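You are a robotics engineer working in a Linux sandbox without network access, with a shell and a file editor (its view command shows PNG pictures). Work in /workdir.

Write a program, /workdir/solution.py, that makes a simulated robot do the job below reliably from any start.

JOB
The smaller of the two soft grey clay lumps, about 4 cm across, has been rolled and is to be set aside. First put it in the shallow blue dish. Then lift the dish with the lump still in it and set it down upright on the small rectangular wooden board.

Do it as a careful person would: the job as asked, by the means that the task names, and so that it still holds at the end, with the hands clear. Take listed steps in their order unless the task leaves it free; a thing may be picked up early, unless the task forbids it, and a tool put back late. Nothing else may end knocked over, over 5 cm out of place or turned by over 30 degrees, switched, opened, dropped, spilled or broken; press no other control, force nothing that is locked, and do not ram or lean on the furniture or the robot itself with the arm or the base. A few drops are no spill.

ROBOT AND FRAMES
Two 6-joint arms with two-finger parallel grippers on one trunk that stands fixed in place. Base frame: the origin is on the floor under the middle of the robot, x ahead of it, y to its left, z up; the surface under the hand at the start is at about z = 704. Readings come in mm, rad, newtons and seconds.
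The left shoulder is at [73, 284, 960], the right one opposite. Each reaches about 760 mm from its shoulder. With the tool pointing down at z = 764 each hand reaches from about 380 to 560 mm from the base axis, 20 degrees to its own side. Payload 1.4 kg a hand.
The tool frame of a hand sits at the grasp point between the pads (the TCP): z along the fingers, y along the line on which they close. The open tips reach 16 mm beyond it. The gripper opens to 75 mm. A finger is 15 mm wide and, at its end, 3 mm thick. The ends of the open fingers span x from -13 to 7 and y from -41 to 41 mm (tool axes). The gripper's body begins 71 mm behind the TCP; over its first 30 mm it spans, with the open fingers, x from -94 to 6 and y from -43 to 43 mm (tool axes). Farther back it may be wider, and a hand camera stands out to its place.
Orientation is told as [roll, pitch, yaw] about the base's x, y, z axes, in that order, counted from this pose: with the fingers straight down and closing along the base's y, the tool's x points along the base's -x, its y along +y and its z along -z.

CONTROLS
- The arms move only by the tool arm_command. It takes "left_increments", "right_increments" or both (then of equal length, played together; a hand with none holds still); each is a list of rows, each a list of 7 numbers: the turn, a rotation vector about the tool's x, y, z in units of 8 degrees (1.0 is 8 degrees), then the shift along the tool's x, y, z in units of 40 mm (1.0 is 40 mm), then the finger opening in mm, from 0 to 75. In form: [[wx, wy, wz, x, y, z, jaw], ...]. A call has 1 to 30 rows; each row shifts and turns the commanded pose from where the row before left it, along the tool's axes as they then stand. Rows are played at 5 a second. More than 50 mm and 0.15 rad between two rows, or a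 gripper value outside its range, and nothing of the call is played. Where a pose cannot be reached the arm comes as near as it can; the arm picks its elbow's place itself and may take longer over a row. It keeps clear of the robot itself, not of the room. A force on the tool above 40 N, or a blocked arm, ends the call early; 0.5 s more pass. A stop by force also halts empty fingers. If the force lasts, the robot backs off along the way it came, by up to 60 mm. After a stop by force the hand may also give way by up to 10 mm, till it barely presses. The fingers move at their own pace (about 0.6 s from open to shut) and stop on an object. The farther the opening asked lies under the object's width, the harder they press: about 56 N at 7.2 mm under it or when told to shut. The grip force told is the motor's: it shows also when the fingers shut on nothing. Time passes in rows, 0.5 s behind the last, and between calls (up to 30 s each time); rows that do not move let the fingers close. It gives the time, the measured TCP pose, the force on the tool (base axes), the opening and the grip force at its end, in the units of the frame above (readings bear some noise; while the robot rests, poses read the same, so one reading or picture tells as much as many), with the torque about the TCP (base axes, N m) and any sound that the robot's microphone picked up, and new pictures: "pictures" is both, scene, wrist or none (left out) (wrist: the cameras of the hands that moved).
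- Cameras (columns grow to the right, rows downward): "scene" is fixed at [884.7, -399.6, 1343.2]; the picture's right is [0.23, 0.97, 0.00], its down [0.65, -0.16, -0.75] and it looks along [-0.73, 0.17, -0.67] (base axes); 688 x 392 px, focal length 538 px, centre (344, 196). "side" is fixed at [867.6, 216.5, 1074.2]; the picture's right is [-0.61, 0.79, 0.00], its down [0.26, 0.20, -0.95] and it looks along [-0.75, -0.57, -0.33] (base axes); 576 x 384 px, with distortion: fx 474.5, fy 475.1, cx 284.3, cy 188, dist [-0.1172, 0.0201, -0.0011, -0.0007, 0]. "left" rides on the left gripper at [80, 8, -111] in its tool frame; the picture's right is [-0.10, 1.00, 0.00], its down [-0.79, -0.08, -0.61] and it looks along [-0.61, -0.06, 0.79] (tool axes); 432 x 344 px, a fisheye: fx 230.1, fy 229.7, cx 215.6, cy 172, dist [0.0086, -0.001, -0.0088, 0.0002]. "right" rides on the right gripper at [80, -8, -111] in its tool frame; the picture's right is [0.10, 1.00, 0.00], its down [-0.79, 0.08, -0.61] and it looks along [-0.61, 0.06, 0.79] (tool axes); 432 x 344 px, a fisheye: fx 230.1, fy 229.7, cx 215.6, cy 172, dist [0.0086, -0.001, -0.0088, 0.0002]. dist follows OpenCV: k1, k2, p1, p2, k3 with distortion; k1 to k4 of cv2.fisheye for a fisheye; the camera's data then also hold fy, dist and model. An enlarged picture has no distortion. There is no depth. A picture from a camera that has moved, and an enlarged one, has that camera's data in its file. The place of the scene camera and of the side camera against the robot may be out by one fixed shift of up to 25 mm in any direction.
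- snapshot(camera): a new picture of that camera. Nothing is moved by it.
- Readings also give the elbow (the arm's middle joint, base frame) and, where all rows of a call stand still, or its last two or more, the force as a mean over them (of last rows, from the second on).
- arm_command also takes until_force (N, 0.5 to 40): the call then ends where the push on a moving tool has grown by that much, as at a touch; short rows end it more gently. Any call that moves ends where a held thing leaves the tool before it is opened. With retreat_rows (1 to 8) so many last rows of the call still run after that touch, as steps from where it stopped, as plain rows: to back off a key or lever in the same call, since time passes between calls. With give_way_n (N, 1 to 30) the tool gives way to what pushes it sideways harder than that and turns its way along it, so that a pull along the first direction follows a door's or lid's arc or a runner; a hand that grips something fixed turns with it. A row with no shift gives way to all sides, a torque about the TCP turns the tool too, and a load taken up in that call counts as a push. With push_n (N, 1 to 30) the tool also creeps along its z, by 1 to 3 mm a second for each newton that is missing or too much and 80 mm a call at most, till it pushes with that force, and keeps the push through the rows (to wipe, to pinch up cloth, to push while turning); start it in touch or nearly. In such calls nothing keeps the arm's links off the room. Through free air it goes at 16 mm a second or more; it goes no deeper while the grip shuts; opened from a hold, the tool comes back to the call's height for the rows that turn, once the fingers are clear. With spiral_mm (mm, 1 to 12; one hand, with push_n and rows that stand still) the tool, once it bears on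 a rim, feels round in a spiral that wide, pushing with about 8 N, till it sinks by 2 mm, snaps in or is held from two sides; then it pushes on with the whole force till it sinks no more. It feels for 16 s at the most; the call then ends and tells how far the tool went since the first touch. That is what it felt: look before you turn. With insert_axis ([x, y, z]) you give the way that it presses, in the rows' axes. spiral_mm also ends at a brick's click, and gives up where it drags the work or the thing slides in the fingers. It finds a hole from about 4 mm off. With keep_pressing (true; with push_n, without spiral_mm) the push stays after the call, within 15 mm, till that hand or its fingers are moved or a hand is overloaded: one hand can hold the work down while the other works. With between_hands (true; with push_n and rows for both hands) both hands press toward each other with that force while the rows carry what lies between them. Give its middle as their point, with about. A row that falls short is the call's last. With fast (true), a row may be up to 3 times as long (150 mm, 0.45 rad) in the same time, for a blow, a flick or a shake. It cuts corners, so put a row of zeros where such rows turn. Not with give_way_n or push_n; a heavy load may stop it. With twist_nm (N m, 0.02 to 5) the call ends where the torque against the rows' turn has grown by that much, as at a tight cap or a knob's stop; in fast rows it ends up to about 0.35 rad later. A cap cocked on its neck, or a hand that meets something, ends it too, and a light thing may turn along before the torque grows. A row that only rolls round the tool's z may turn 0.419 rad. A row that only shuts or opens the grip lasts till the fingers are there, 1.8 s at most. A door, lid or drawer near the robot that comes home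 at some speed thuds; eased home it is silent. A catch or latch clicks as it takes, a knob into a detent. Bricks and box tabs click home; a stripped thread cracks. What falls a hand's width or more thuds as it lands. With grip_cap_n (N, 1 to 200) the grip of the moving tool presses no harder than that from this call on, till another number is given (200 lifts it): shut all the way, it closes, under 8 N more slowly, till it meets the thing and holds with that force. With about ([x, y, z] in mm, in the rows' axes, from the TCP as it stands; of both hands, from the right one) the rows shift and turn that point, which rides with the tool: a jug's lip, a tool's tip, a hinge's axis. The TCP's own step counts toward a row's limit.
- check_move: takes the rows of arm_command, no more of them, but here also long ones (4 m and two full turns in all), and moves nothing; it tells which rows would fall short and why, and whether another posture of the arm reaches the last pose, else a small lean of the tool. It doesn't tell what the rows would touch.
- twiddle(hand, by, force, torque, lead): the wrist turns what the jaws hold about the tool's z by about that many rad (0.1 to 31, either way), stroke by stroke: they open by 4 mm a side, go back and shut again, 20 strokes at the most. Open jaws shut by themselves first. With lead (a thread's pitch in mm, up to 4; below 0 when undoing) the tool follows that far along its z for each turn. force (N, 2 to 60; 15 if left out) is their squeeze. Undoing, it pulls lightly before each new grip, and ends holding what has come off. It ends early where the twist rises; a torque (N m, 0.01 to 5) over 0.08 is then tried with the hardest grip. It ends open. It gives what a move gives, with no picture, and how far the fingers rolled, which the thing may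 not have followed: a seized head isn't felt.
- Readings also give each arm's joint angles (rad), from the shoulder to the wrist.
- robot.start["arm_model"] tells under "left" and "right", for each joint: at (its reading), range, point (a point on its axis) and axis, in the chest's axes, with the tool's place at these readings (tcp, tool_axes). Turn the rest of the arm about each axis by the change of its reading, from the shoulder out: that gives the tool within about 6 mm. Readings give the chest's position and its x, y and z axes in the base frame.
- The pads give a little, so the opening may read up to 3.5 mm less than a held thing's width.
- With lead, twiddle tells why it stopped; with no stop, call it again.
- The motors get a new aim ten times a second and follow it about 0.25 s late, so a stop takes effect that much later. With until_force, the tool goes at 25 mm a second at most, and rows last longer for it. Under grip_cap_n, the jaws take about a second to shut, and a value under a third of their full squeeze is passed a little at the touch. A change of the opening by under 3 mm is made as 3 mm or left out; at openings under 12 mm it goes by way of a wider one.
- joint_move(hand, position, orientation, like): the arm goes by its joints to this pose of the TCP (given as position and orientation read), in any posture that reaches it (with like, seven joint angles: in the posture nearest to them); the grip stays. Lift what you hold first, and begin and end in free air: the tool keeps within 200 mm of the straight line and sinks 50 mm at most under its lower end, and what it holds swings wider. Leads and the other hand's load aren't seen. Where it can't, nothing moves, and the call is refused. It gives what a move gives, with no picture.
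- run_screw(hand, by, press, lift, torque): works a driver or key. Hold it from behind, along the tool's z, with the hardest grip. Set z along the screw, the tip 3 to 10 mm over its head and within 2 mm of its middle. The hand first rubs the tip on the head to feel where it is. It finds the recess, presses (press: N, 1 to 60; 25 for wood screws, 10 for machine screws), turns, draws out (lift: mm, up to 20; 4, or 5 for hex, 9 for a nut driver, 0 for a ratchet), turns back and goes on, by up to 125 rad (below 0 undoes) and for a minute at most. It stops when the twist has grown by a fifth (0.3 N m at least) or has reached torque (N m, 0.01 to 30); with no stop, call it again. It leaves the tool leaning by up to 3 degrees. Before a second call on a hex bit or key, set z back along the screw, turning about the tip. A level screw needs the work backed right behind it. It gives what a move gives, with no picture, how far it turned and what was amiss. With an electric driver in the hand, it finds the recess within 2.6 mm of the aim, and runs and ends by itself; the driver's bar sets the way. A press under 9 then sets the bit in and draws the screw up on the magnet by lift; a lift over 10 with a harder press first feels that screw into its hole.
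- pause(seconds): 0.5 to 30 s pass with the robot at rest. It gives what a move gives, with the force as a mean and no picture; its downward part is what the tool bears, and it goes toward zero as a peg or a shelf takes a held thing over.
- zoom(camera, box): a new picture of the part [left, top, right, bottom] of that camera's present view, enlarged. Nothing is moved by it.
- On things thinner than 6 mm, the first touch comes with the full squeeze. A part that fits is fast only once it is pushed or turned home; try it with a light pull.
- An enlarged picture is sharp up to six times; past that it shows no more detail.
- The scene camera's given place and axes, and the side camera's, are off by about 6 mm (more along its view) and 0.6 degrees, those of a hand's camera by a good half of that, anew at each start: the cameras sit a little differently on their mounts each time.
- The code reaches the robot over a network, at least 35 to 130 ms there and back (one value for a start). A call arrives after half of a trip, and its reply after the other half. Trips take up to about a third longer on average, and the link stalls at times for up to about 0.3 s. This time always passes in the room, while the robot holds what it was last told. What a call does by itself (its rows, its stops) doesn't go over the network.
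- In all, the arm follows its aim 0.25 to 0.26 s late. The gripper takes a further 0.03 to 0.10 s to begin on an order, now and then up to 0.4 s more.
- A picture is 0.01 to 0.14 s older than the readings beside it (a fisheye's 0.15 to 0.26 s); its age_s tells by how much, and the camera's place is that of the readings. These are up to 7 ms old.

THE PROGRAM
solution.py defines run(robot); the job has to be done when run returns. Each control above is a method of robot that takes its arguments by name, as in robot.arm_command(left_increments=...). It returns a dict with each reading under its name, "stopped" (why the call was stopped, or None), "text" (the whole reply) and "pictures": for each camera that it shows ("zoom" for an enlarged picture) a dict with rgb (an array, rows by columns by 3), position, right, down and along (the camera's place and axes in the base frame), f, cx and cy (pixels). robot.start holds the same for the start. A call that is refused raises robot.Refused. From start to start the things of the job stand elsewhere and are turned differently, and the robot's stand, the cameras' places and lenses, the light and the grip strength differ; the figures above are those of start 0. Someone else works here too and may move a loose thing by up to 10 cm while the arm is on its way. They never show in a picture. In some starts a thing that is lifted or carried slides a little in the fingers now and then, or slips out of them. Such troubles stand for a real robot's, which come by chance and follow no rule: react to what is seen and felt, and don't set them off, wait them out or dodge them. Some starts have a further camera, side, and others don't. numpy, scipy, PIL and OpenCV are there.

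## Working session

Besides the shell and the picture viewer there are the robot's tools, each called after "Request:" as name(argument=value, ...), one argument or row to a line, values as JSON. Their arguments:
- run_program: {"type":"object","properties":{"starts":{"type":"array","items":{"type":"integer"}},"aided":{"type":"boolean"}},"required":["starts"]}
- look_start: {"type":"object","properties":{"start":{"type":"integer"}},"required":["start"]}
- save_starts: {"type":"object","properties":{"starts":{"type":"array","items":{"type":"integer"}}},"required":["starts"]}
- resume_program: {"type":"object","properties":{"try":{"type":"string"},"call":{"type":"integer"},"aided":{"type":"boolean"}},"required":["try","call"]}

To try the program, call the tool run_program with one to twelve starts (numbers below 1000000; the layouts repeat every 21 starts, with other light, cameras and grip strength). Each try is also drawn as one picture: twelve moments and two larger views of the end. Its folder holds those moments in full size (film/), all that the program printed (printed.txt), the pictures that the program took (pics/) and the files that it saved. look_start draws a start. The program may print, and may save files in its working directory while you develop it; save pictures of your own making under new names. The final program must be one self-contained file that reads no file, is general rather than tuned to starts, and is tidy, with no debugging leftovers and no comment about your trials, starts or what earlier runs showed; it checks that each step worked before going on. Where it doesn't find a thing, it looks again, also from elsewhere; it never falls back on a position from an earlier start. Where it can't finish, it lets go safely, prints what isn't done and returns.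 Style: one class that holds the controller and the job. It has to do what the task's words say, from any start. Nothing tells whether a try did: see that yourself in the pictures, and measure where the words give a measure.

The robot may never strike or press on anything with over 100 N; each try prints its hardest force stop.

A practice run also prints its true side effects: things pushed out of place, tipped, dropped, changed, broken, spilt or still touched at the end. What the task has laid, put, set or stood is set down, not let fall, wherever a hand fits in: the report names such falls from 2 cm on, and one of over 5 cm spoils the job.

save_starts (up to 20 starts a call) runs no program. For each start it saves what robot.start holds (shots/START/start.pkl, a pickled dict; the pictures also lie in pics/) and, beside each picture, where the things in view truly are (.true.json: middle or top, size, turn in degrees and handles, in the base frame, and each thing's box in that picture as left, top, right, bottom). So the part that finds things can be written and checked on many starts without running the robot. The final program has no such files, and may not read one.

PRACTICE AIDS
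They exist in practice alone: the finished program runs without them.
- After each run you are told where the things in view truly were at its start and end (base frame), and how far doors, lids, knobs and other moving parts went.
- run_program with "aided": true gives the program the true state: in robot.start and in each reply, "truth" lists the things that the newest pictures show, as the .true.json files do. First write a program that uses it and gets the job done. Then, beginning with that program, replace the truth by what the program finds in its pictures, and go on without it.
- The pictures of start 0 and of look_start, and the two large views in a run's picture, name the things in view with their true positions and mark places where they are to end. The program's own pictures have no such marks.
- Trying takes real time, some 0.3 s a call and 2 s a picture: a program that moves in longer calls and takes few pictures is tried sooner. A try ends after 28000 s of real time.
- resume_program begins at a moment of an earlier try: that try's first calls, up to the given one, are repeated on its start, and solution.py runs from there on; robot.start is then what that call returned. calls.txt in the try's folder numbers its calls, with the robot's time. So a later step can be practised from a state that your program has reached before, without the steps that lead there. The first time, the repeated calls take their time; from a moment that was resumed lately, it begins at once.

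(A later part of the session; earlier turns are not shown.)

```bash
cd /workdir && sed -n 330,600p dev/job.py
```

```text
        disc = cv2.getStructuringElement(cv2.MORPH_ELLIPSE, (5, 5))
        mask = cv2.morphologyEx(mask.astype(np.uint8), cv2.MORPH_OPEN, disc)
        steps = np.arange(-6, 7.1, 0.5)
        corner = (PLAN_X[0], PLAN_Y[0])
        for contour in cv2.findContours(mask, cv2.RETR_EXTERNAL, cv2.CHAIN_APPROX_NONE)[0]:
            if not least < cv2.contourArea(contour) < most:
                continue
            points = contour[:, 0].astype(float)
            along = np.roll(points, -5, 0) - np.roll(points, 5, 0)
            normal = along[:, ::-1] * (-1, 1) / (np.linalg.norm(along, axis=1, keepdims=True) + 1e-6)
            stride = 1 + len(points) // 120
            points, normal = points[::stride], normal[::stride]
            probes = (points[:, None] + steps[:, None] * normal[:, None]).astype(np.float32)
            profile = cv2.remap(signal, probes, None, cv2.INTER_LINEAR)
            inner, outer = profile[:, :7].mean(1, keepdims=True), profile[:, -5:].mean(1, keepdims=True)
            inside = np.clip(2.5 * (profile - outer) / np.maximum(inner - outer, 0.1) - 0.75, 0, 1)
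            edge = points + normal * (steps[0] - 0.25 + 0.5 * inside.sum(1, keepdims=True))
            hull = cv2.convexHull(contour)
            good = cv2.remap(clear.astype(np.uint8), probes, None, cv2.INTER_NEAREST)[:, -5:].all(1)
            good &= np.array([cv2.pointPolygonTest(hull, tuple(point), True) < 4 for point in points])
            if good.sum() >= 12:
                yield {"region": cv2.drawContours(np.zeros_like(mask), [contour], -1, 1, -1) > 0,
                       "edge": edge[good][:, ::-1] + corner, "border": points[:, ::-1] + corner,
                       "length": good.sum() * stride}

    @staticmethod
    def gap(kind, shape, seat, origin, rays, scale=1.0):
        """How far rays pass outside a thing that rests at a seat's height and tilt (below 0: through it)."""
        rings = {"dish": DISH_RINGS, "lump": LUMP_RINGS, "board": np.array([[BOARD_HEIGHT], [3.0]])}[kind]
        origin, rays = (origin - (shape[0], shape[1], seat[0])) @ seat[1], rays @ seat[1]
        reach = (rings[:, :1] - origin[2]) / rays[:, 2]
        dx, dy = origin[0] + rays[:, 0] * reach, origin[1] + rays[:, 1] * reach
        if kind == "board":
            c, s = np.cos(shape[2]), np.sin(shape[2])
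            return np.maximum(abs(dx * c + dy * s) - scale * BOARD_HALF[0],
                              abs(dy * c - dx * s) - scale * BOARD_HALF[1]).min(0)
        r2 = dx * dx + dy * dy + 1e-9
        if len(shape) == 4:
            scale = scale + (shape[2] * (dx * dx - dy * dy) + shape[3] * 2 * dx * dy) / r2
        return (np.sqrt(r2) - rings[:, 1:] * scale).min(0)

    def fit(self, kind, blob, cam, seat):
        """Fit a thing to a patch. The score is about the share of its outline that was found."""
        origin = cam["origin"]
        rays, border = (np.c_[blob[key], np.full(len(blob[key]), PLAN_Z)] - origin for key in ("edge", "border"))
        centre, _, angle = cv2.minAreaRect(blob["border"].astype(np.float32))
        guesses = [[*centre, np.radians(angle + a)] for a in (0, 90)] if kind == "board" else [[*centre]]

        def misfit(v):
            beyond = np.maximum(self.gap(kind, v[1:], seat, origin, border, v[0]) - 3, 0)
            return np.r_[self.gap(kind, v[1:], seat, origin, rays, v[0]), beyond, np.full(20, (v[0] - 1) / 0.04)]

        best = min((least_squares(misfit, [1.0, *guess], loss="soft_l1", max_nfev=25,
                                  x_scale=[0.02, 1, 1, 0.01][:len(guess) + 1]) for guess in guesses),
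                   key=lambda result: result.cost)
        fitting = abs(best.fun[:len(rays)]) < 4.5
        perimeter = {"board": 4 * BOARD_HALF.sum(), "dish": 260, "lump": 110}[kind]
        share = min(len(rays) / len(border), blob["length"] / perimeter)
        score = share * fitting.mean() ** 2 * np.exp(-((best.x[0] - 1) / 0.3) ** 2)
        return {"shape": best.x[1:], "rays": rays[fitting] @ cam["axes"], "score": score, "cost": best.cost,
                "seat": seat}

    def detect(self, cam):
        """Everything in a picture that could be the board, the dish or the lump."""
        rgb, seen = self.plan_view(cam)
        red, green, blue = cv2.split(rgb)
        chroma = (blue - red) / (blue + red)
        is_blue = seen & (chroma > 0.11) & (blue > 1.25) & (green > 1.1 * red) & (blue > 0.95 * green)
        is_pale = seen & (chroma < -0.04) & (red > 1.75) & (red > 0.97 * green)
        is_table = seen & (red < 1.75) & (abs(chroma) < 0.12) & (abs(green / red - 1.02) < 0.16)
        is_bluish = seen & (chroma > 0.02) & (green > red)
        patches = {
            "board": [blob for blob in self.blobs(is_pale, red, is_table, 3000, 40000)
                      if np.mean(chroma[blob["region"]] < -0.22) > 0.15],
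            "dish": self.blobs(is_blue, blue - red, seen & ~is_blue, 1500, 16000),
            "lump": [blob for blob in self.blobs(is_pale, red, is_table | is_bluish, 500, 3200)
                     if np.median(chroma[blob["region"]]) > -0.22 and np.median(red[blob["region"]]) > 2.0],
        }
        found = {kind: [] for kind in THINGS}
        for kind, blobs in patches.items():
            for blob in blobs:
                first = self.fit(kind, blob, cam, (TABLE, LEVEL))
                fits = [first if seat[0] == TABLE else self.fit(kind, blob, cam, seat)
                        for seat in self.seats(kind, first["shape"])]
                found[kind].append(min(fits, key=lambda fit: fit["cost"]))
        return found

    # ---------------------------------------------------------------- what is where

    def place(self, kind):
        """The middle of a thing's underside."""
        shape = self.state[THINGS[kind]]
        if kind == "dish" and self.dish_tilt is not LEVEL:
            return np.r_[shape[:2], TABLE + DISH_FOOT * np.linalg.norm(self.dish_tilt[2, :2])]
        return np.r_[shape[:2], self.ground(kind, shape)]

    def over_board(self, point):
        """How far a point lies within the board's edges."""
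        x, y, yaw = self.state[THINGS["board"]]
        local = self.turn(UP * -yaw)[:2, :2] @ (point[:2] - (x, y))
        return np.min(BOARD_HALF - abs(local))

    def ground(self, kind, point):
        """The height at which a thing rests when it is put at this point."""
        if kind == "lump" and "dish" in self.known:
            if np.linalg.norm(point[:2] - self.place("dish")[:2]) < IN_DISH:
                return self.place("dish")[2] + DISH_FLOOR
        if kind != "board" and "board" in self.known and self.over_board(point) > 0:
            return TABLE + BOARD_HEIGHT
        return TABLE

    def seats(self, kind, point):
        """The heights and tilts at which a thing may rest at this point: a dish can lean on the board's edge."""
        seats = [(self.ground(kind, point), LEVEL)]
        depth = self.over_board(point)
        if kind == "dish" and "board" in self.known and -48 < depth < 6:
            inward = np.array([self.over_board(point[:2] + step) - depth for step in np.eye(2)] + [0.0])
            angle = np.arcsin(BOARD_HEIGHT / (DISH_FOOT + np.clip(-depth - 8, 0, DISH_FOOT)))
            seats.append((TABLE + DISH_FOOT * np.sin(angle), self.turn(np.cross(inward, UP) * angle)))
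        return seats

    def relocate(self, kind, shape):
        """Start a thing's estimate anew from a rough place."""
        part = THINGS[kind]
        self.state[part] = np.r_[shape, 0, 0][:part.stop - part.start]
        self.cov[part] = self.cov[:, part] = 0
        self.cov[part, part] = np.diag(np.square(UNKNOWN[kind]))
        self.known.add(kind)
        if kind == "dish":
            self.dish_tilt = LEVEL

    def match(self, kind, candidates, cam):
        """The candidate that is this thing; one that has clearly moved is estimated anew."""
        shape = self.state[THINGS[kind]]
        candidates = [c for c in candidates if len(c["rays"]) >= 10 and c["score"] > 0.12]
        candidates.sort(key=lambda c: np.linalg.norm(c["shape"][:2] - shape[:2]) / 250 - c["score"])
        for candidate in candidates:
            gaps = self.gap(kind, shape, candidate["seat"], cam["origin"], candidate["rays"] @ cam["axes"].T)
            if np.percentile(abs(gaps), 90) < 12:
                return candidate
        for candidate in candidates:
            if candidate["score"] > 0.42 and np.linalg.norm(candidate["shape"][:2] - shape[:2]) < 140:
                self.relocate(kind, candidate["shape"])
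                return candidate
        return None

    def update(self, cam, matches):
        """Fit the reading errors and the things' places to the outlines in a hand picture."""
        axes = self.forward(self.joints())[1][3:]
        tcp = cam["tool"][0]
        root = np.linalg.cholesky(self.cov)

        def misfit(v):
            change = root @ v
            turn = self.turn(axes @ change[JOINT_ERROR])
            origin = tcp + change[TCP_ERROR] + turn @ (cam["origin"] - tcp)
            terms = [v]
            for kind, match in matches.items():
                scatter, count = OUTLINE[kind]
                gaps = self.gap(kind, (self.state + change)[THINGS[kind]], match["seat"], origin,
                                match["rays"] @ (turn @ cam["axes"]).T) / scatter
                terms.append(gaps / (1 + (gaps / 2) ** 2) ** 0.25 * np.sqrt(count * match["score"] / len(gaps)))
            return np.concatenate(terms)

        result = least_squares(misfit, np.zeros(len(self.state)), max_nfev=30)
        self.state = self.state + root @ result.x
        self.cov = root @ np.linalg.inv(result.jac.T @ result.jac) @ root.T

    def look(self):
        """Take a hand picture at rest, update the estimates and tell which things it showed."""
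        self.send(self.still(), pictures="wrist")
        angles, position = self.joints(), self.read_pose()[0]
        turned = abs(angles - self.last_view[0])
        drift = 0.4 + 0.03 * np.linalg.norm(position - self.last_view[1]) + 3 * turned[3:].max()
        self.cov[:9, :9] += np.diag(np.r_[0.001 + 0.012 * turned, drift, drift, 0.6 * drift] ** 2)
        self.last_view = (angles, position)
        cam = self.camera(self.reply, "right")
        found = self.detect(cam)
        matches = {kind: self.match(kind, found[kind], cam) for kind in THINGS
                   if kind in self.known and kind not in LOAD[self.held]}
        matches = {kind: match for kind, match in matches.items() if match}
        if matches:
            self.update(cam, matches)
        if "dish" in matches:
            self.dish_tilt = matches["dish"]["seat"][1]
        return {kind: match["score"] for kind, match in matches.items()}

    def search(self, kinds):
        """Look for things with the hand camera and the fixed ones; true ones show at the same place in several."""
        names = [name for name in ("right", "scene", "side") if name in self.robot.start["pictures"]]
        views = [self.detect(self.camera(self.robot.snapshot(camera=name), name)) for name in names]
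        for kind in kinds:
            best, most = None, 0.85 if kind == "lump" else 0.55
            for view, trust in zip(views, (0.1, 0.0, -0.1)):
                for candidate in view[kind]:
                    support = sum(max((other["score"] for other in each[kind]
                                       if np.linalg.norm(other["shape"][:2] - candidate["shape"][:2]) < 65), default=0)
                                  for each in views)
                    support += trust + 0.3 * (candidate["score"] - 0.7)
                    if support > most:
                        best, most = candidate, support
            if best:
                self.relocate(kind, best["shape"])

    def overview_pose(self, point):
        position = np.array([np.clip(point[0] - 30, 280, 400), np.clip(point[1], -480, -60), TABLE + 190])
        return position, self.attitude(0.0)

    def survey(self):
        """Make sure of all three things from above, looking from further places if need be."""
        missing = set(THINGS)
        if self.known != missing:
            self.search(THINGS)
        for attempt in range(8):
            places = [self.place(kind) for kind in THINGS if kind in missing & self.known]
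            if places and attempt < 5:
                middle = (np.min(places, axis=0) + np.max(places, axis=0)) / 2
                middle[:2] += (0, 0) if attempt < 2 else (40 * (3 - attempt), 70 * (-1) ** attempt)
            else:
                middle = np.array([340.0, (-100, -270, -440)[attempt % 3]])
            self.jaw = 0.0
            self.move(self.overview_pose(middle), within=15.0)
            missing -= {kind for kind, score in self.look().items() if score > 0.35}
            if not missing:
                return
            self.search([kind for kind in THINGS if kind in missing])
        raise RuntimeError("cannot see the " + " or the ".join(sorted(missing)))

    def lump_in_dish(self):
        return np.linalg.norm(self.place("lump")[:2] - self.place("dish")[:2]) < IN_DISH

    def dish_on_board(self):
        return self.over_board(self.place("dish")) > 42

    # ---------------------------------------------------------------- grips

    def finger_points(self, pose, opening):
        points = [(x, side * (opening / 2 + y), z) for z, back, thickness in FINGER
                  for x in (back, (back + 7) / 2, 7) for y in (0, thickness) for side in (-1, 1)]
        return pose[0] + np.array(points) @ pose[1].T

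    def clearance(self, points, kind):
        """The least distance between points and a round thing."""
        offset = (points - self.place(kind)) @ (self.dish_tilt if kind == "dish" else LEVEL)
        radius, height = (DISH_RINGS[0, 1], DISH_HEIGHT) if kind == "dish" else (19.0, 24.0)
        return np.min(np.maximum(np.hypot(offset[:, 0], offset[:, 1]) - radius, offset[:, 2] - height))

    def awkwardness(self, way, thing):
        """The cost of poses: strain, and a hand that comes near the robot's body or juts out beyond the thing."""
        position, axes = way[-1]
        extent = position[0] + HAND @ axes[0]
        near, far = self.shoulder[0] + 125 - extent.min(), extent.max() - thing[0] - 50
        return max(map(self.strain, way)) + (max(near, 0) / 20) ** 2 + (max(far, 0) / 60) ** 2

    def choose(self, options, what):
        """The cheapest choice of (cost, way, choice) whose way the arm can take."""
        for cost, way, choice in sorted(options, key=lambda option: option[0])[:40]:
            if cost < np.inf and self.in_reach(way):
                return choice
        raise RuntimeError(f"cannot reach the {what}")

    def plan_lump_grip(self):
        """Tool axes for taking the lump with the fingers clear of dish and board."""
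        position = self.place("lump") + UP * LUMP_GRIP_HEIGHT
        options = []
        for turn, pitch in itertools.product(np.radians(range(-100, 101, 20)), np.radians((0, 15, 28, 40))):
            axes = self.attitude(self.bearing(position) + turn, pitch)
            way = [(position + UP * 50, axes), (position, axes)]
            points = np.vstack([self.finger_points(way[-1], opening) for opening in (LUMP_OPENING, 38)])
            room = self.clearance(points, "dish")
            if self.place("lump")[2] == TABLE:
```

```bash
cd /workdir && sed -n 600,840p dev/job.py; echo ------; cat dev/patch.py; echo -----; cat dev/fault.py
```

```text
            if self.place("lump")[2] == TABLE:
                room = min(room, min(-self.over_board(point) for point in points[points[:, 2] < TABLE + 16]))
            cost = (self.awkwardness(way, position) + (max(16 - room, 0) / 6) ** 2
                    + 0.5 * (turn - self.favoured_turn) ** 2 + 4 * (pitch - np.radians(15)) ** 2)
            options.append((cost, way, axes))
        return self.choose(options, "lump")

    def plan_lump_release(self, axes):
        """The turn of the hand that takes the held lump into the dish with the least tilt."""
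        position = self.place("dish") + UP * (DISH_FLOOR + LUMP_GRIP_HEIGHT)
        bearing = self.bearing(position)
        outward = np.array([np.sin(bearing), -np.cos(bearing), 0.0])
        yaw = np.arctan2(-axes[0, 1], axes[1, 1])
        options = []
        for turn, tilt in itertools.product(np.radians(range(-90, 91, 30)), np.radians((-15, 0, 10, 20, 30))):
            turned = self.turn(outward * tilt) @ self.turn(UP * (bearing + turn - yaw)) @ axes
            way = [(position + UP * 40, turned), (position, turned)]
            options.append((self.awkwardness(way, position) + 0.5 * turn ** 2 + 12 * tilt ** 2, way, turned))
        return self.choose(options, "dish")

    def wall_grip(self, centre, yaw, side, pitch, back=0.0, tilt=LEVEL):
        """The pose that pinches the wall of a dish standing there, or one drawn back along that wall."""
        outward = side * np.array([np.sin(yaw), -np.cos(yaw), 0.0])
        axes = self.attitude(yaw, pitch, side * WALL_LEAN)
        tips = outward * (WALL_RADIUS + back * np.sin(WALL_LEAN)) + UP * (WALL_HEIGHT + back * np.cos(WALL_LEAN))
        return centre + tilt @ (tips - TIP * axes[:, 2]), tilt @ axes

    def at_dish(self, choice, back=0.0):
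        return self.wall_grip(self.place("dish"), *choice, back, self.dish_tilt)

    def plan_wall_grip(self):
        """Where to pinch the dish: clear of the lump, and in easy reach here and on the board."""
        dish, board = self.place("dish"), self.place("board") + UP * BOARD_HEIGHT
        turns = np.radians(range(-90, 91, 15))
        options = []
        for side, pitch in itertools.product((-1, 1), np.radians((0, 15, 30))):
            ends = [self.wall_grip(board, self.bearing(board) + turn, side, pitch) for turn in turns]
            end_costs = np.array([self.awkwardness([end], board) for end in ends])
            for turn in turns:
                choice = (self.bearing(dish) + turn, side, pitch)
                way = [self.at_dish(choice, 42), self.at_dish(choice)]
                room = self.clearance(self.finger_points(way[-1], DISH_OPENING), "lump")
                cost = (self.awkwardness(way, dish) + np.min(end_costs + 0.3 * (turns - turn) ** 2)
                        + (max(8 - room, 0) / 5) ** 2
                        + 0.3 * (turn - self.favoured_turn) ** 2 + 4 * (pitch - np.radians(15)) ** 2)
                options.append((cost, way, choice))
        return self.choose(options, "dish")

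    def plan_dish_release(self, here, yaw, side, pitch):
        """The yaw of the hand with which to set the held dish on the board."""
        board = self.place("board") + UP * BOARD_HEIGHT
        options = []
        for turn in np.radians(range(-90, 91, 15)):
            end = self.bearing(board) + turn
            way = [self.wall_grip(np.r_[board[:2], height], end, side, pitch) for height in (here[2], board[2])]
            options.append((self.awkwardness(way, board) + 0.3 * (turn - yaw + self.bearing(here)) ** 2, way, end))
        return self.choose(options, "board")

    def hover(self, kind, plan, pose_above):
        """Get above a thing, and follow it till two looks in a row show it at rest under the hand."""
        planned_for, choice, steady = None, None, 0
        for _ in range(9):
            before = self.place(kind)
            if planned_for is None or np.linalg.norm(before - planned_for) > 20:
                planned_for, choice = before, plan()
            target = pose_above(choice)
            if np.linalg.norm(target[0] - self.pose()[0]) > 3:
                self.move(target, step=15.0 if self.held else 25.0, within=3.0)
            if self.look().get(kind, 0) < 0.25:
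                self.search([kind])
                steady = 0
                if np.linalg.norm(self.place(kind) - before) < 1e-6:
                    break
                continue
            steady = steady + 1 if np.linalg.norm(pose_above(choice)[0] - self.pose()[0]) < 7 else 0
            if steady == 2:
                return choice
        raise RuntimeError(f"lost sight of the {kind}")

    def take(self, kind, rings, margin):
        """Note that a thing now rides with the hand."""
        position, axes = self.pose()
        self.held, self.held_from = kind, axes.T @ (self.place(kind) - position)
        self.held_points = (self.ring_points(rings, margin) + self.place(kind) - position) @ axes
        self.held_height = position[2] - self.place(kind)[2]

    def holding(self):
        least, most = HOLD_WIDTH[self.held]
        return least < self.reply["right_width"] < most

    def check_hold(self):
        if not self.holding():
            raise RuntimeError(f"the {self.held} is not in the fingers")

    # ---------------------------------------------------------------- the job

    def put_lump_in_dish(self):
        self.carried = False
        axes = self.pick_up_lump()
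        over_rim = DISH_HEIGHT + 11 + self.held_height
        self.move((np.r_[self.pose()[0][:2], self.place("dish")[2] + over_rim], axes), step=8.0, within=4.0)
        self.check_hold()
        axes = self.hover("dish", lambda: self.plan_lump_release(axes),
                          lambda turned: (self.place("dish") + UP * over_rim, turned))
        self.check_hold()
        self.lower_until_it_rests((self.place("dish") + UP * (DISH_FLOOR + self.held_height), axes))
        self.release(10.0, UP)

    def pick_up_lump(self):
        """Straddle the lump, feel for the table, and take the lump lightly with the tips just off it."""
        self.jaw = LUMP_OPENING
        axes = self.hover("lump", self.plan_lump_grip,
                          lambda axes: (self.place("lump") + UP * (LUMP_GRIP_HEIGHT + 50), axes))
        self.move((self.place("lump") + UP * (LUMP_GRIP_HEIGHT + 18), axes), step=10.0, within=3.0)
        self.look()
        if np.linalg.norm((self.place("lump") - self.pose()[0])[:2]) > 9:
            raise RuntimeError("the lump has moved")
        touch = self.place("lump") - UP * self.finger_points((np.zeros(3), axes), LUMP_OPENING)[:, 2].min()
        self.lower_until_it_rests((touch, axes))
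        if self.pose()[0][2] > touch[2] + 13:
            raise RuntimeError("the fingers came down on something")
        for _ in range(2):
            self.move((np.r_[touch[:2], self.pose()[0][2] + 4], axes), step=4.0, within=2.0)
            if self.grip(0, LIGHT_GRIP) < HOLD_WIDTH["lump"][1]:
                break
        self.take("lump", LUMP_RINGS, 6.0)
        self.check_hold()
        return axes

    def put_dish_on_board(self):
        self.carried = False
        yaw, side, pitch = self.pick_up_dish()
        yaw = self.carry_over_board(yaw, side, pitch)
        spot = self.place("board") + UP * BOARD_HEIGHT
        down, back = (self.wall_grip(spot, yaw, side, pitch, back) for back in (0, 1))
        self.lower_until_it_rests(down)
        self.check_hold()
        self.release(DISH_OPENING - 4, back[0] - down[0])
        self.carried = True

    def carry_over_board(self, yaw, side, pitch):
        """Lift the dish and take it across in stages, with a look at the board after each. Gives the last yaw."""
        here = np.r_[self.place("dish")[:2], TABLE + BOARD_HEIGHT + 28]
        self.move(self.wall_grip(here, yaw, side, pitch), step=6.0, within=4.0)
        planned_for, end_yaw, steady = None, yaw, 0
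        for _ in range(16):
            self.check_hold()
            if self.look().get("board", 0) < 0.25 and np.linalg.norm((self.place("board") - here)[:2]) < 110:
                self.search(["board"])
            board = self.place("board")
            way = np.r_[(board - here)[:2], 0.0]
            steady = steady + 1 if np.linalg.norm(way) < 6 else 0
            if steady == 2:
                return yaw
            if not steady:
                if planned_for is None or np.linalg.norm(board - planned_for) > 20:
                    planned_for, end_yaw = board, self.plan_dish_release(here, yaw, side, pitch)
                share = min(1.0, 110 / np.linalg.norm(way))
                here, yaw = here + way * share, yaw + (end_yaw - yaw) * share
                self.move(self.wall_grip(here, yaw, side, pitch), step=12.0, within=5.0, tries=2)
        raise RuntimeError("the board does not stay under the dish")

    def pick_up_dish(self):
        """Slide the fingers down both sides of the dish's wall and pinch it where it is thin and even."""
        self.jaw = DISH_OPENING
        choice = self.hover("dish", self.plan_wall_grip, lambda choice: self.at_dish(choice, 42))
        self.move(self.at_dish(choice, 22), step=8.0, within=2.5)
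        before = self.place("dish")
        self.look()
        if np.linalg.norm(self.place("dish") - before) > 9 or not self.lump_in_dish():
            raise RuntimeError("the dish or the lump has moved")
        self.move(self.at_dish(choice), step=6.0, within=2.5)
        excess = self.grip(0, FULL_GRIP) - THIN_WALL
        if excess > 0:
            self.grip(DISH_OPENING - 4)
            self.move(self.at_dish(choice, min(3.5 + 2.5 * excess, 8.0)), step=4.0, within=2.0)
            self.grip(0, FULL_GRIP)
        self.take("dish", DISH_RINGS, 6.0)
        self.check_hold()
        return choice

    def release(self, wider, out):
        """Open a little, note where the load was left, and draw the fingers out."""
        position, axes = self.pose()
        left_at = position + axes @ self.held_from
        for kind in LOAD[self.held]:
            self.relocate(kind, left_at[:2])
        self.held = None
        self.grip(self.reply["right_width"] + wider)
        self.shift(out * 35, step=8.0, tries=2)
        self.shift(UP * 25, tries=1)

    def let_go(self):
        """After a mishap: set down whatever is still held, nearby if not here, and get the hand up and clear."""
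        for attempt in range(4):
            try:
                self.send(self.still())
                if self.held and self.holding() and attempt < 3:
                    if attempt:
                        self.shift((25.0, 0.0, 5.0), step=8.0)
                    position, axes = self.pose()
                    ground = self.ground(self.held, position + axes @ self.held_from)
                    self.lower_until_it_rests((np.r_[position[:2], ground + self.held_height], axes))
                if self.held:
                    self.release(16.0, UP)
                elif self.pose()[0][2] < TABLE + 80:
                    self.shift(UP * 50, step=10.0, tries=2)
                return
            except (RuntimeError, self.robot.Refused) as trouble:
                print("While letting go:", trouble)

    def run(self):
        self.park_left_arm()
        undone = "nothing is done yet"
        turns = itertools.cycle(np.radians((35, -35, 0)))
        for _ in range(12):
            try:
                self.survey()
                if not self.lump_in_dish():
                    undone = "the lump is not in the dish, and the dish has not been carried to the board with it"
                    self.put_lump_in_dish()
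                elif not (self.carried and self.dish_on_board()):
                    undone = "the dish has not been set on the board"
                    self.put_dish_on_board()
                else:
                    print("Done: the dish stands on the board with the lump in it.")
                    return
            except (RuntimeError, self.robot.Refused) as trouble:
                print("Trying again:", trouble)
                self.let_go()
                self.favoured_turn = next(turns)
        print("Not finished:", undone)


def run(robot):
    ClayJob(robot).run()
------


# ======== development wrapper ========
import pickle, time
np.set_printoptions(suppress=True, linewidth=220, precision=1)
NAMES = {'lump': 'small clay lump', 'dish': 'blue pinch pot', 'board': 'small ware board'}
import builtins
DEVLOG = open('dev.txt', 'w')
def print(*a):
    builtins.print(*a, file=DEVLOG, flush=True)
    if not str(a[0]).startswith(' '): builtins.print(*a)
class Dev(ClayJob):
    truth = {}
    log = []
    def note(self, r):
        for t in r.get('truth', []) or []:
            for k, n in NAMES.items():
                if t['name'] == n: self.truth[k] = t
    def send(self, rows, pictures='none', **o):
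        try: super().send(rows, pictures, **o)
        finally:
            self.note(self.reply); self.log.append(self.reply)
    def move(self, target, **o):
        n = len(self.log)
        super().move(target, **o)
        d = self.twist(target, self.pose())
        print(f"  {self.reply['clock']:.1f} move", target[0], 'err', d[:3], np.degrees(d[3:]), 'n', len(self.log) - n, 'F', self.reply['right_force'], 'w', self.reply['right_width'])
    def lower_until_it_rests(self, target):
        n = len(self.log); super().lower_until_it_rests(target)
        print(f"  {self.reply['clock']:.1f} REST off expected", self.pose()[0] - target[0], 'z', np.array([r['right_position'][2] for r in self.log[n:]]), 'Fz', [r['right_force'][2] for r in self.log[n:]])
    def look(self):
        s = super().look()
        out = ''
        for k in THINGS:
            if k in s: out += f" {k}({s[k]:.2f}) {self.place(k)}"
            if k in self.truth:
                t = self.truth[k]
                if k in s: out += f" e{self.place(k)[:2] - t['centre'][:2]}"
                if self.held and k != 'board': out += f" [{k} true {t['centre']} tilt {t.get('tilt')}]"
        print(f"  {self.reply['clock']:.1f} LOOK tcpE {self.state[TCP_ERROR]} rotE {np.degrees(self.forward(self.joints())[1][3:] @ self.state[:6])}{out}")
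        return s
    def grip(self, opening, force=None):
        w = super().grip(opening, force)
        print(f"  {self.reply['clock']:.1f} GRIP {opening:.0f} cap {force} -> {w} N {self.reply['right_gripper_force']} at {self.pose()[0]}")
        if self.robot.start.get('truth'):
            self.note(self.robot.snapshot(camera='right')); print('      true', {k: (t['centre'], t.get('tilt'), t.get('top_z')) for k, t in self.truth.items()})
        return w
    def choose(self, options, what):
        c = super().choose(options, what)
        cost = [o[0] for o in options if o[2] is c][0]
        print('  choose', what, round(cost, 2), 'best', round(min(o[0] for o in options), 2), np.array([np.degrees(c[0]), c[1], np.degrees(c[2])]) if isinstance(c, tuple) else round(np.degrees(c)) if np.ndim(c) == 0 else Rotation.from_matrix(c @ TOOL_DOWN).as_euler('ZXY', degrees=True))
        return c
    def search(self, kinds):
        super().search(kinds); print('  search', list(kinds), [self.place(k) for k in kinds])
    def relocate(self, kind, shape):
        print('  relocate', kind, self.place(kind)[:2], '->', np.array(shape[:2])); super().relocate(kind, shape)

def run(robot):
    job = Dev(robot); job.note(robot.start)
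    try: job.run()
    finally:
        pickle.dump([robot.start] + job.log, open('log.pkl', 'wb'))
-----

# ======== fault injection (test harness only) ========
class Faulty(Dev):
    drops = None
    def lower_until_it_rests(self, target):
        if self.drops is None:
            rng = np.random.default_rng(int(abs(self.robot.start['right_position'][0] * 977 + self.robot.start['chest position'][1] * 131 + self.state[12] * 10)))
            self.drops = {'lump': (rng.uniform(35, 62), rng.uniform(0, 6.28)), 'dish': (rng.uniform(-28, 2), rng.uniform(0, 1))}
        if self.held in self.drops:
            a, b = self.drops.pop(self.held)
            off = np.array([np.cos(b), np.sin(b), 0]) * a if self.held == 'lump' else np.array([(b - .5) * 40, 100 - a, 0])
            self.shift(off, step=12.0)
            print(' INJECT', self.held, off)
            self.grip(self.reply['right_width'] + 14); self.jaw = 0.0
            raise RuntimeError('injected drop of the ' + self.held) if setattr(self, 'holding', lambda: (delattr(self, 'holding'), False)[1]) is None else None
        super().lower_until_it_rests(target)
    def let_go(self):
        if 'holding' in self.__dict__: self.jaw = self.reply['right_width']
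        super().let_go()

def run(robot):
    job = Faulty(robot); job.note(robot.start)
    try: job.run()
    finally:
        pickle.dump([robot.start] + job.log, open('log.pkl', 'wb'))
```

```bash
cd /workdir && cat tools/vreg.py | head -60; timeout 550 python3 tools/vreg.py 2>&1 | tail -30; cat dev/job.py dev/patch.py dev/fault.py > solution.py
```

```text
"""vision regression: every wrist picture in logs + start pictures"""
import sys,glob; sys.path[:0]=['/workdir/tools']
from dbg import *
from geo import start,truth
from multiprocessing import Pool
N={'lump':'small clay lump','dish':'blue pinch pot','board':'small ware board'}
def one(i):
    st=start(i);T=truth(i);out=[]
    j=J.ClayJob(Fake(st))
    for name in ('right','scene','side'):
        if name not in st['pictures']: continue
        f=j.detect(j.camera(st,name))
        for k in N:
            c=np.array(T[N[k]]['centre'][:2])
            tr=[x['score'] for x in f[k] if np.linalg.norm(x['shape'][:2]-c)<62]
            fa=[(round(x['score'],2),x['shape'][:2].round().tolist()) for x in f[k] if np.linalg.norm(x['shape'][:2]-c)>=62 and x['score']>0.4]
            out.append((i,name,k,max(tr,default=0),fa))
    return out
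if __name__=='__main__':
    R=sum(Pool(8).map(one,range(40)),[])
    for k in N:
        for name in ('right','scene','side'):
            s=np.array([r[3] for r in R if r[1]==name and r[2]==k]); print(k,name,'n',len(s),'pct',np.percentile(s,[0,10,25,50]).round(2),'low',[r[0] for r in R if r[1]==name and r[2]==k and r[3]<0.5][:14])
        print('  false',[(r[0],r[1],*x) for r in R if r[2]==k for x in r[4]])
lump right n 40 pct [0.71 0.83 0.86 0.97] low []
lump scene n 40 pct [0.57 0.68 0.71 0.76] low []
lump side n 40 pct [0.   0.62 0.67 0.72] low [5, 18, 36]
  false [(8, 'scene', np.float64(0.44), [568.0, -271.0]), (9, 'scene', np.float64(0.58), [532.0, -326.0]), (12, 'scene', np.float64(0.49), [591.0, -184.0]), (18, 'scene', np.float64(0.44), [528.0, -320.0]), (28, 'side', np.float64(0.4), [612.0, -394.0]), (29, 'scene', np.float64(0.55), [589.0, -284.0])]
dish right n 40 pct [0.   0.53 0.62 0.85] low [23, 25, 34]
dish scene n 40 pct [0.61 0.67 0.76 0.86] low []
dish side n 40 pct [0.51 0.56 0.59 0.74] low []
  false []
board right n 40 pct [0.32 0.76 0.81 0.89] low [25]
board scene n 40 pct [0.   0.23 0.52 0.76] low [0, 1, 2, 3, 4, 10, 17, 18, 20, 34]
board side n 40 pct [0.13 0.49 0.56 0.65] low [7, 17, 18, 21, 38]
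  false []
```

Request:
run_program(
  starts=[11,16,17,15,10],
  aided=true,
)

```text
start 11: the program ran to its end; ended at 198 s after 159 calls; force stops 0; side effects: none; picture: runs/011_start11/film.png
truly, at the start (base frame, mm): small clay lump middle [315.0, -81.0, 714.0]; blue pinch pot middle [463.0, -23.0, 720.0], turned 42.0 degrees; small ware board middle [375.0, -364.0, 708.0], turned -90.0 degrees; crimson paint cap middle [590.0, -393.0, 894.0], turned -90.0 degrees; blue paint tube middle [590.0, -256.0, 813.0], turned -98.0 degrees; crimson paint bottle middle [590.0, -393.0, 821.0], turned -90.0 degrees; neon yellow paint cap middle [622.0, -317.0, 854.0], turned -90.0 degrees; neon yellow paint bottle middle [622.0, -317.0, 800.0], turned -90.0 degrees; white tissue ball middle [595.0, -192.0, 770.0], turned -90.0 degrees; fixative spray button middle [662.0, -394.0, 902.0], slid to -0.0 (shut 0.0, open 3.0); fixative spray middle [662.0, -394.0, 814.0], turned -98.0 degrees; brown jar lid middle [534.0, -593.0, 772.0], turned -90.0 degrees; dark purple paint cap middle [685.0, -230.0, 845.0], turned -90.0 degrees; purple paint caddy middle [664.0, -261.0, 768.0], turned -90.0 degrees; cream slotted lid middle [658.0, -303.0, 732.0], turned -95.0 degrees; black pastel box middle [648.0, -163.0, 770.0], turned -78.0 degrees
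truly, at the end (base frame, mm): small clay lump middle [379.0, -389.0, 737.0]; blue pinch pot middle [374.0, -367.0, 729.0], turned -17.0 degrees; small ware board middle [375.0, -364.0, 708.0], turned -90.0 degrees; crimson paint cap middle [590.0, -393.0, 894.0], turned -90.0 degrees; crimson paint bottle middle [590.0, -393.0, 821.0], turned -90.0 degrees; blue paint tube middle [590.0, -256.0, 813.0], turned -98.0 degrees; neon yellow paint cap middle [622.0, -317.0, 854.0], turned -90.0 degrees; neon yellow paint bottle middle [622.0, -317.0, 800.0], turned -90.0 degrees; fixative spray button middle [662.0, -394.0, 902.0], slid to -0.0 (shut 0.0, open 3.0); brown jar lid middle [534.0, -593.0, 772.0], turned -90.0 degrees; white tissue ball middle [595.0, -192.0, 770.0], turned -90.0 degrees; fixative spray middle [662.0, -394.0, 814.0], turned -98.0 degrees; brown slip jar middle [534.0, -593.0, 740.0], turned -90.0 degrees; cream slotted lid middle [658.0, -303.0, 732.0], turned -95.0 degrees; purple paint caddy middle [664.0, -261.0, 768.0], turned -90.0 degrees; dark purple paint cap middle [685.0, -230.0, 845.0], turned -90.0 degrees
truly, parts that move: fixative spray button slides from 0 (shut) to 3 (open) mm: -0 at the start, -0 to -0 on the way, -0 at the end; turntable plate turns from 0 (shut) to 360 (open) degrees: -0 at the start, -0 to -0 on the way, -0 at the end
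Trying again: injected drop of the lump
Trying again: injected drop of the dish
Done: the dish stands on the board with the lump in it.

start 16: the program ran to its end; ended at 221 s after 184 calls; force stops 0; side effects: none; picture: runs/011_start16/film.png
truly, at the start (base frame, mm): small clay lump middle [365.0, -131.0, 714.0]; blue pinch pot middle [456.0, -105.0, 720.0], turned -131.0 degrees; small ware board middle [425.0, -363.0, 708.0], turned -90.0 degrees; crimson paint cap middle [640.0, -443.0, 894.0], turned -90.0 degrees; blue paint tube middle [640.0, -306.0, 813.0], turned -98.0 degrees; neon yellow paint cap middle [672.0, -367.0, 854.0], turned -90.0 degrees; crimson paint bottle middle [640.0, -443.0, 821.0], turned -90.0 degrees; white tissue ball middle [645.0, -242.0, 770.0], turned -90.0 degrees; neon yellow paint bottle middle [672.0, -367.0, 800.0], turned -90.0 degrees
truly, at the end (base frame, mm): small clay lump middle [426.0, -348.0, 733.0]; blue pinch pot middle [424.0, -362.0, 729.0], turned -178.0 degrees; small ware board middle [425.0, -363.0, 708.0], turned -90.0 degrees; crimson paint cap middle [640.0, -443.0, 894.0], turned -90.0 degrees; blue paint tube middle [641.0, -306.0, 813.0], turned -98.0 degrees; crimson paint bottle middle [640.0, -443.0, 821.0], turned -90.0 degrees; neon yellow paint cap middle [672.0, -367.0, 854.0], turned -90.0 degrees; neon yellow paint bottle middle [672.0, -367.0, 800.0], turned -90.0 degrees; white tissue ball middle [646.0, -242.0, 770.0], turned -90.0 degrees; fixative spray button middle [712.0, -444.0, 902.0], slid to -0.0 (shut 0.0, open 3.0); fixative spray middle [712.0, -444.0, 814.0], turned -98.0 degrees; purple paint caddy middle [715.0, -311.0, 768.0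], turned -90.0 degrees; cream slotted lid middle [708.0, -353.0, 732.0], turned -95.0 degrees; brown jar lid middle [584.0, -643.0, 772.0], turned -90.0 degrees; dark purple paint cap middle [736.0, -280.0, 845.0], turned -90.0 degrees; black pastel box middle [699.0, -213.0, 770.0], turned -78.0 degrees
truly, parts that move: fixative spray button slides from 0 (shut) to 3 (open) mm: -0 at the start, -0 to -0 on the way, -0 at the end
Trying again: injected drop of the lump
Trying again: the fingers came down on something
Trying again: injected drop of the dish
Done: the dish stands on the board with the lump in it.

start 17: the program ran to its end; ended at 143 s after 117 calls; force stops 0; side effects: none; picture: runs/011_start17/film.png
truly, at the start (base frame, mm): small clay lump middle [315.0, -81.0, 714.0]; blue pinch pot middle [425.0, -61.0, 720.0], turned 135.0 degrees; small ware board middle [375.0, -395.0, 708.0], turned -90.0 degrees; crimson paint cap middle [590.0, -393.0, 894.0], turned -90.0 degrees; blue paint tube middle [590.0, -256.0, 813.0], turned -98.0 degrees; neon yellow paint cap middle [622.0, -317.0, 854.0], turned -90.0 degrees; crimson paint bottle middle [590.0, -393.0, 821.0], turned -90.0 degrees; white tissue ball middle [595.0, -192.0, 770.0], turned -90.0 degrees; neon yellow paint bottle middle [622.0, -317.0, 800.0], turned -90.0 degrees; fixative spray button middle [662.0, -394.0, 902.0], slid to -0.0 (shut 0.0, open 3.0); lime pencil middle [665.0, -110.0, 803.0], turned 0.0 degrees; black pastel box middle [648.0, -163.0, 770.0], turned -78.0 degrees
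truly, at the end (base frame, mm): small clay lump middle [390.0, -397.0, 729.0]; blue pinch pot middle [380.0, -401.0, 729.0], turned 62.0 degrees; small ware board middle [375.0, -395.0, 708.0], turned -90.0 degrees; crimson paint cap middle [590.0, -393.0, 894.0], turned -90.0 degrees; crimson paint bottle middle [590.0, -393.0, 821.0], turned -90.0 degrees; neon yellow paint cap middle [622.0, -317.0, 854.0], turned -90.0 degrees; brown jar lid middle [534.0, -593.0, 772.0], turned -90.0 degrees; blue paint tube middle [590.0, -256.0, 813.0], turned -98.0 degrees; neon yellow paint bottle middle [622.0, -317.0, 800.0], turned -90.0 degrees; brown slip jar middle [534.0, -593.0, 740.0], turned -90.0 degrees; fixative spray button middle [662.0, -394.0, 902.0], slid to -0.0 (shut 0.0, open 3.0); fixative spray middle [662.0, -394.0, 814.0], turned -98.0 degrees; white tissue ball middle [595.0, -192.0, 770.0], turned -90.0 degrees; cream slotted lid middle [658.0, -303.0, 732.0], turned -95.0 degrees; purple paint caddy middle [664.0, -261.0, 768.0], turned -90.0 degrees; dark purple paint cap middle [685.0, -230.0, 845.0], turned -90.0 degrees
truly, parts that move: fixative spray button slides from 0 (shut) to 3 (open) mm: -0 at the start, -0 to -0 on the way, -0 at the end
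Trying again: a pose is out of reach
Trying again: injected drop of the dish
Done: the dish stands on the board with the lump in it.

start 15: the program ran to its end; ended at 221 s after 184 calls; force stops 0; side effects: none; picture: runs/011_start15/film.png
truly, at the start (base frame, mm): small clay lump middle [265.0, -131.0, 714.0]; blue pinch pot middle [400.0, -64.0, 720.0], turned 169.0 degrees; small ware board middle [325.0, -360.0, 708.0], turned -90.0 degrees; crimson paint cap middle [540.0, -443.0, 894.0], turned -90.0 degrees; blue paint tube middle [540.0, -306.0, 813.0], turned -98.0 degrees; neon yellow paint cap middle [572.0, -367.0, 854.0], turned -90.0 degrees; crimson paint bottle middle [540.0, -443.0, 821.0], turned -90.0 degrees; neon yellow paint bottle middle [572.0, -367.0, 800.0], turned -90.0 degrees; white tissue ball middle [545.0, -242.0, 770.0], turned -90.0 degrees; blue tube's cap middle [540.0, -306.0, 752.0], turned -98.0 degrees; fixative spray button middle [612.0, -444.0, 902.0], slid to -0.0 (shut 0.0, open 3.0); dark purple paint cap middle [635.0, -280.0, 845.0], turned -90.0 degrees; black pastel box middle [598.0, -213.0, 770.0], turned -78.0 degrees; fixative spray middle [612.0, -444.0, 814.0], turned -98.0 degrees; purple paint caddy middle [614.0, -311.0, 768.0], turned -90.0 degrees; dark purple paint bottle middle [635.0, -280.0, 794.0], turned -90.0 degrees
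truly, at the end (base frame, mm): small clay lump middle [337.0, -340.0, 733.0]; blue pinch pot middle [328.0, -358.0, 729.0], turned 70.0 degrees; small ware board middle [325.0, -360.0, 708.0], turned -90.0 degrees; crimson paint cap middle [540.0, -443.0, 894.0], turned -90.0 degrees; blue paint tube middle [540.0, -306.0, 813.0], turned -98.0 degrees; crimson paint bottle middle [540.0, -443.0, 821.0], turned -90.0 degrees; neon yellow paint cap middle [572.0, -367.0, 854.0], turned -90.0 degrees; blue tube's cap middle [540.0, -306.0, 752.0], turned -98.0 degrees; neon yellow paint bottle middle [572.0, -367.0, 800.0], turned -90.0 degrees; white tissue ball middle [545.0, -242.0, 770.0], turned -90.0 degrees; fixative spray button middle [612.0, -444.0, 902.0], slid to -0.0 (shut 0.0, open 3.0); fixative spray middle [612.0, -444.0, 814.0], turned -98.0 degrees; purple paint caddy middle [614.0, -311.0, 768.0], turned -90.0 degrees; dark purple paint cap middle [635.0, -280.0, 845.0], turned -90.0 degrees; cream slotted lid middle [608.0, -353.0, 732.0], turned -95.0 degrees; dry clay scrap middle [610.0, 391.0, 777.0], turned 135.0 degrees
truly, parts that move: fixative spray button slides from 0 (shut) to 3 (open) mm: -0 at the start, -0 to -0 on the way, -0 at the end
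Trying again: injected drop of the lump
Trying again: the arm stopped: stopped in row 10 (right hand): the held thing left the tool; the commanded pose is now the measured one
Trying again: injected drop of the dish
Done: the dish stands on the board with the lump in it.

start 10: the program ran to its end; ended at 211 s after 165 calls; force stops 0; side effects: none; picture: runs/011_start10/film.png
truly, at the start (base frame, mm): small clay lump middle [365.0, -131.0, 714.0]; blue pinch pot middle [463.0, -178.0, 720.0], turned 148.0 degrees; small ware board middle [425.0, -412.0, 708.0], turned -90.0 degrees; crimson paint cap middle [640.0, -443.0, 894.0], turned -90.0 degrees; blue paint tube middle [640.0, -306.0, 813.0], turned -98.0 degrees; crimson paint bottle middle [640.0, -443.0, 821.0], turned -90.0 degrees; neon yellow paint cap middle [672.0, -367.0, 854.0], turned -90.0 degrees; blue tube's cap middle [640.0, -306.0, 752.0], turned -98.0 degrees; neon yellow paint bottle middle [672.0, -367.0, 800.0], turned -90.0 degrees; white tissue ball middle [645.0, -242.0, 770.0], turned -90.0 degrees; fixative spray button middle [712.0, -444.0, 902.0], slid to -0.0 (shut 0.0, open 3.0); fixative spray middle [712.0, -444.0, 814.0], turned -98.0 degrees; brown jar lid middle [584.0, -643.0, 772.0], turned -90.0 degrees; dark purple paint cap middle [735.0, -280.0, 845.0], turned -90.0 degrees; purple paint caddy middle [714.0, -311.0, 768.0], turned -90.0 degrees; cream slotted lid middle [708.0, -353.0, 732.0], turned -95.0 degrees
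truly, at the end (base frame, mm): small clay lump middle [428.0, -394.0, 731.0]; blue pinch pot middle [420.0, -411.0, 729.0], turned 111.0 degrees; small ware board middle [425.0, -412.0, 708.0], turned -90.0 degrees; crimson paint cap middle [640.0, -443.0, 894.0], turned -90.0 degrees; crimson paint bottle middle [640.0, -443.0, 821.0], turned -90.0 degrees; blue paint tube middle [640.0, -306.0, 813.0], turned -98.0 degrees; neon yellow paint cap middle [672.0, -367.0, 854.0], turned -90.0 degrees; neon yellow paint bottle middle [672.0, -367.0, 800.0], turned -90.0 degrees; blue tube's cap middle [640.0, -306.0, 752.0], turned -98.0 degrees; brown jar lid middle [584.0, -643.0, 772.0], turned -90.0 degrees; fixative spray button middle [712.0, -444.0, 902.0], slid to -0.0 (shut 0.0, open 3.0); fixative spray middle [712.0, -444.0, 814.0], turned -98.0 degrees; white tissue ball middle [645.0, -242.0, 770.0], turned -90.0 degrees; brown slip jar middle [584.0, -643.0, 740.0], turned -90.0 degrees; cream slotted lid middle [708.0, -353.0, 732.0], turned -95.0 degrees; purple paint caddy middle [714.0, -311.0, 768.0], turned -90.0 degrees
truly, parts that move: fixative spray button slides from 0 (shut) to 3 (open) mm: -0 at the start, -0 to -0 on the way, -0 at the end
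Trying again: injected drop of the lump
Trying again: the arm stopped: stopped in row 7 (right hand): the held thing left the tool; the commanded pose is now the measured one
Trying again: injected drop of the dish
Done: the dish stands on the board with the lump in it.
```

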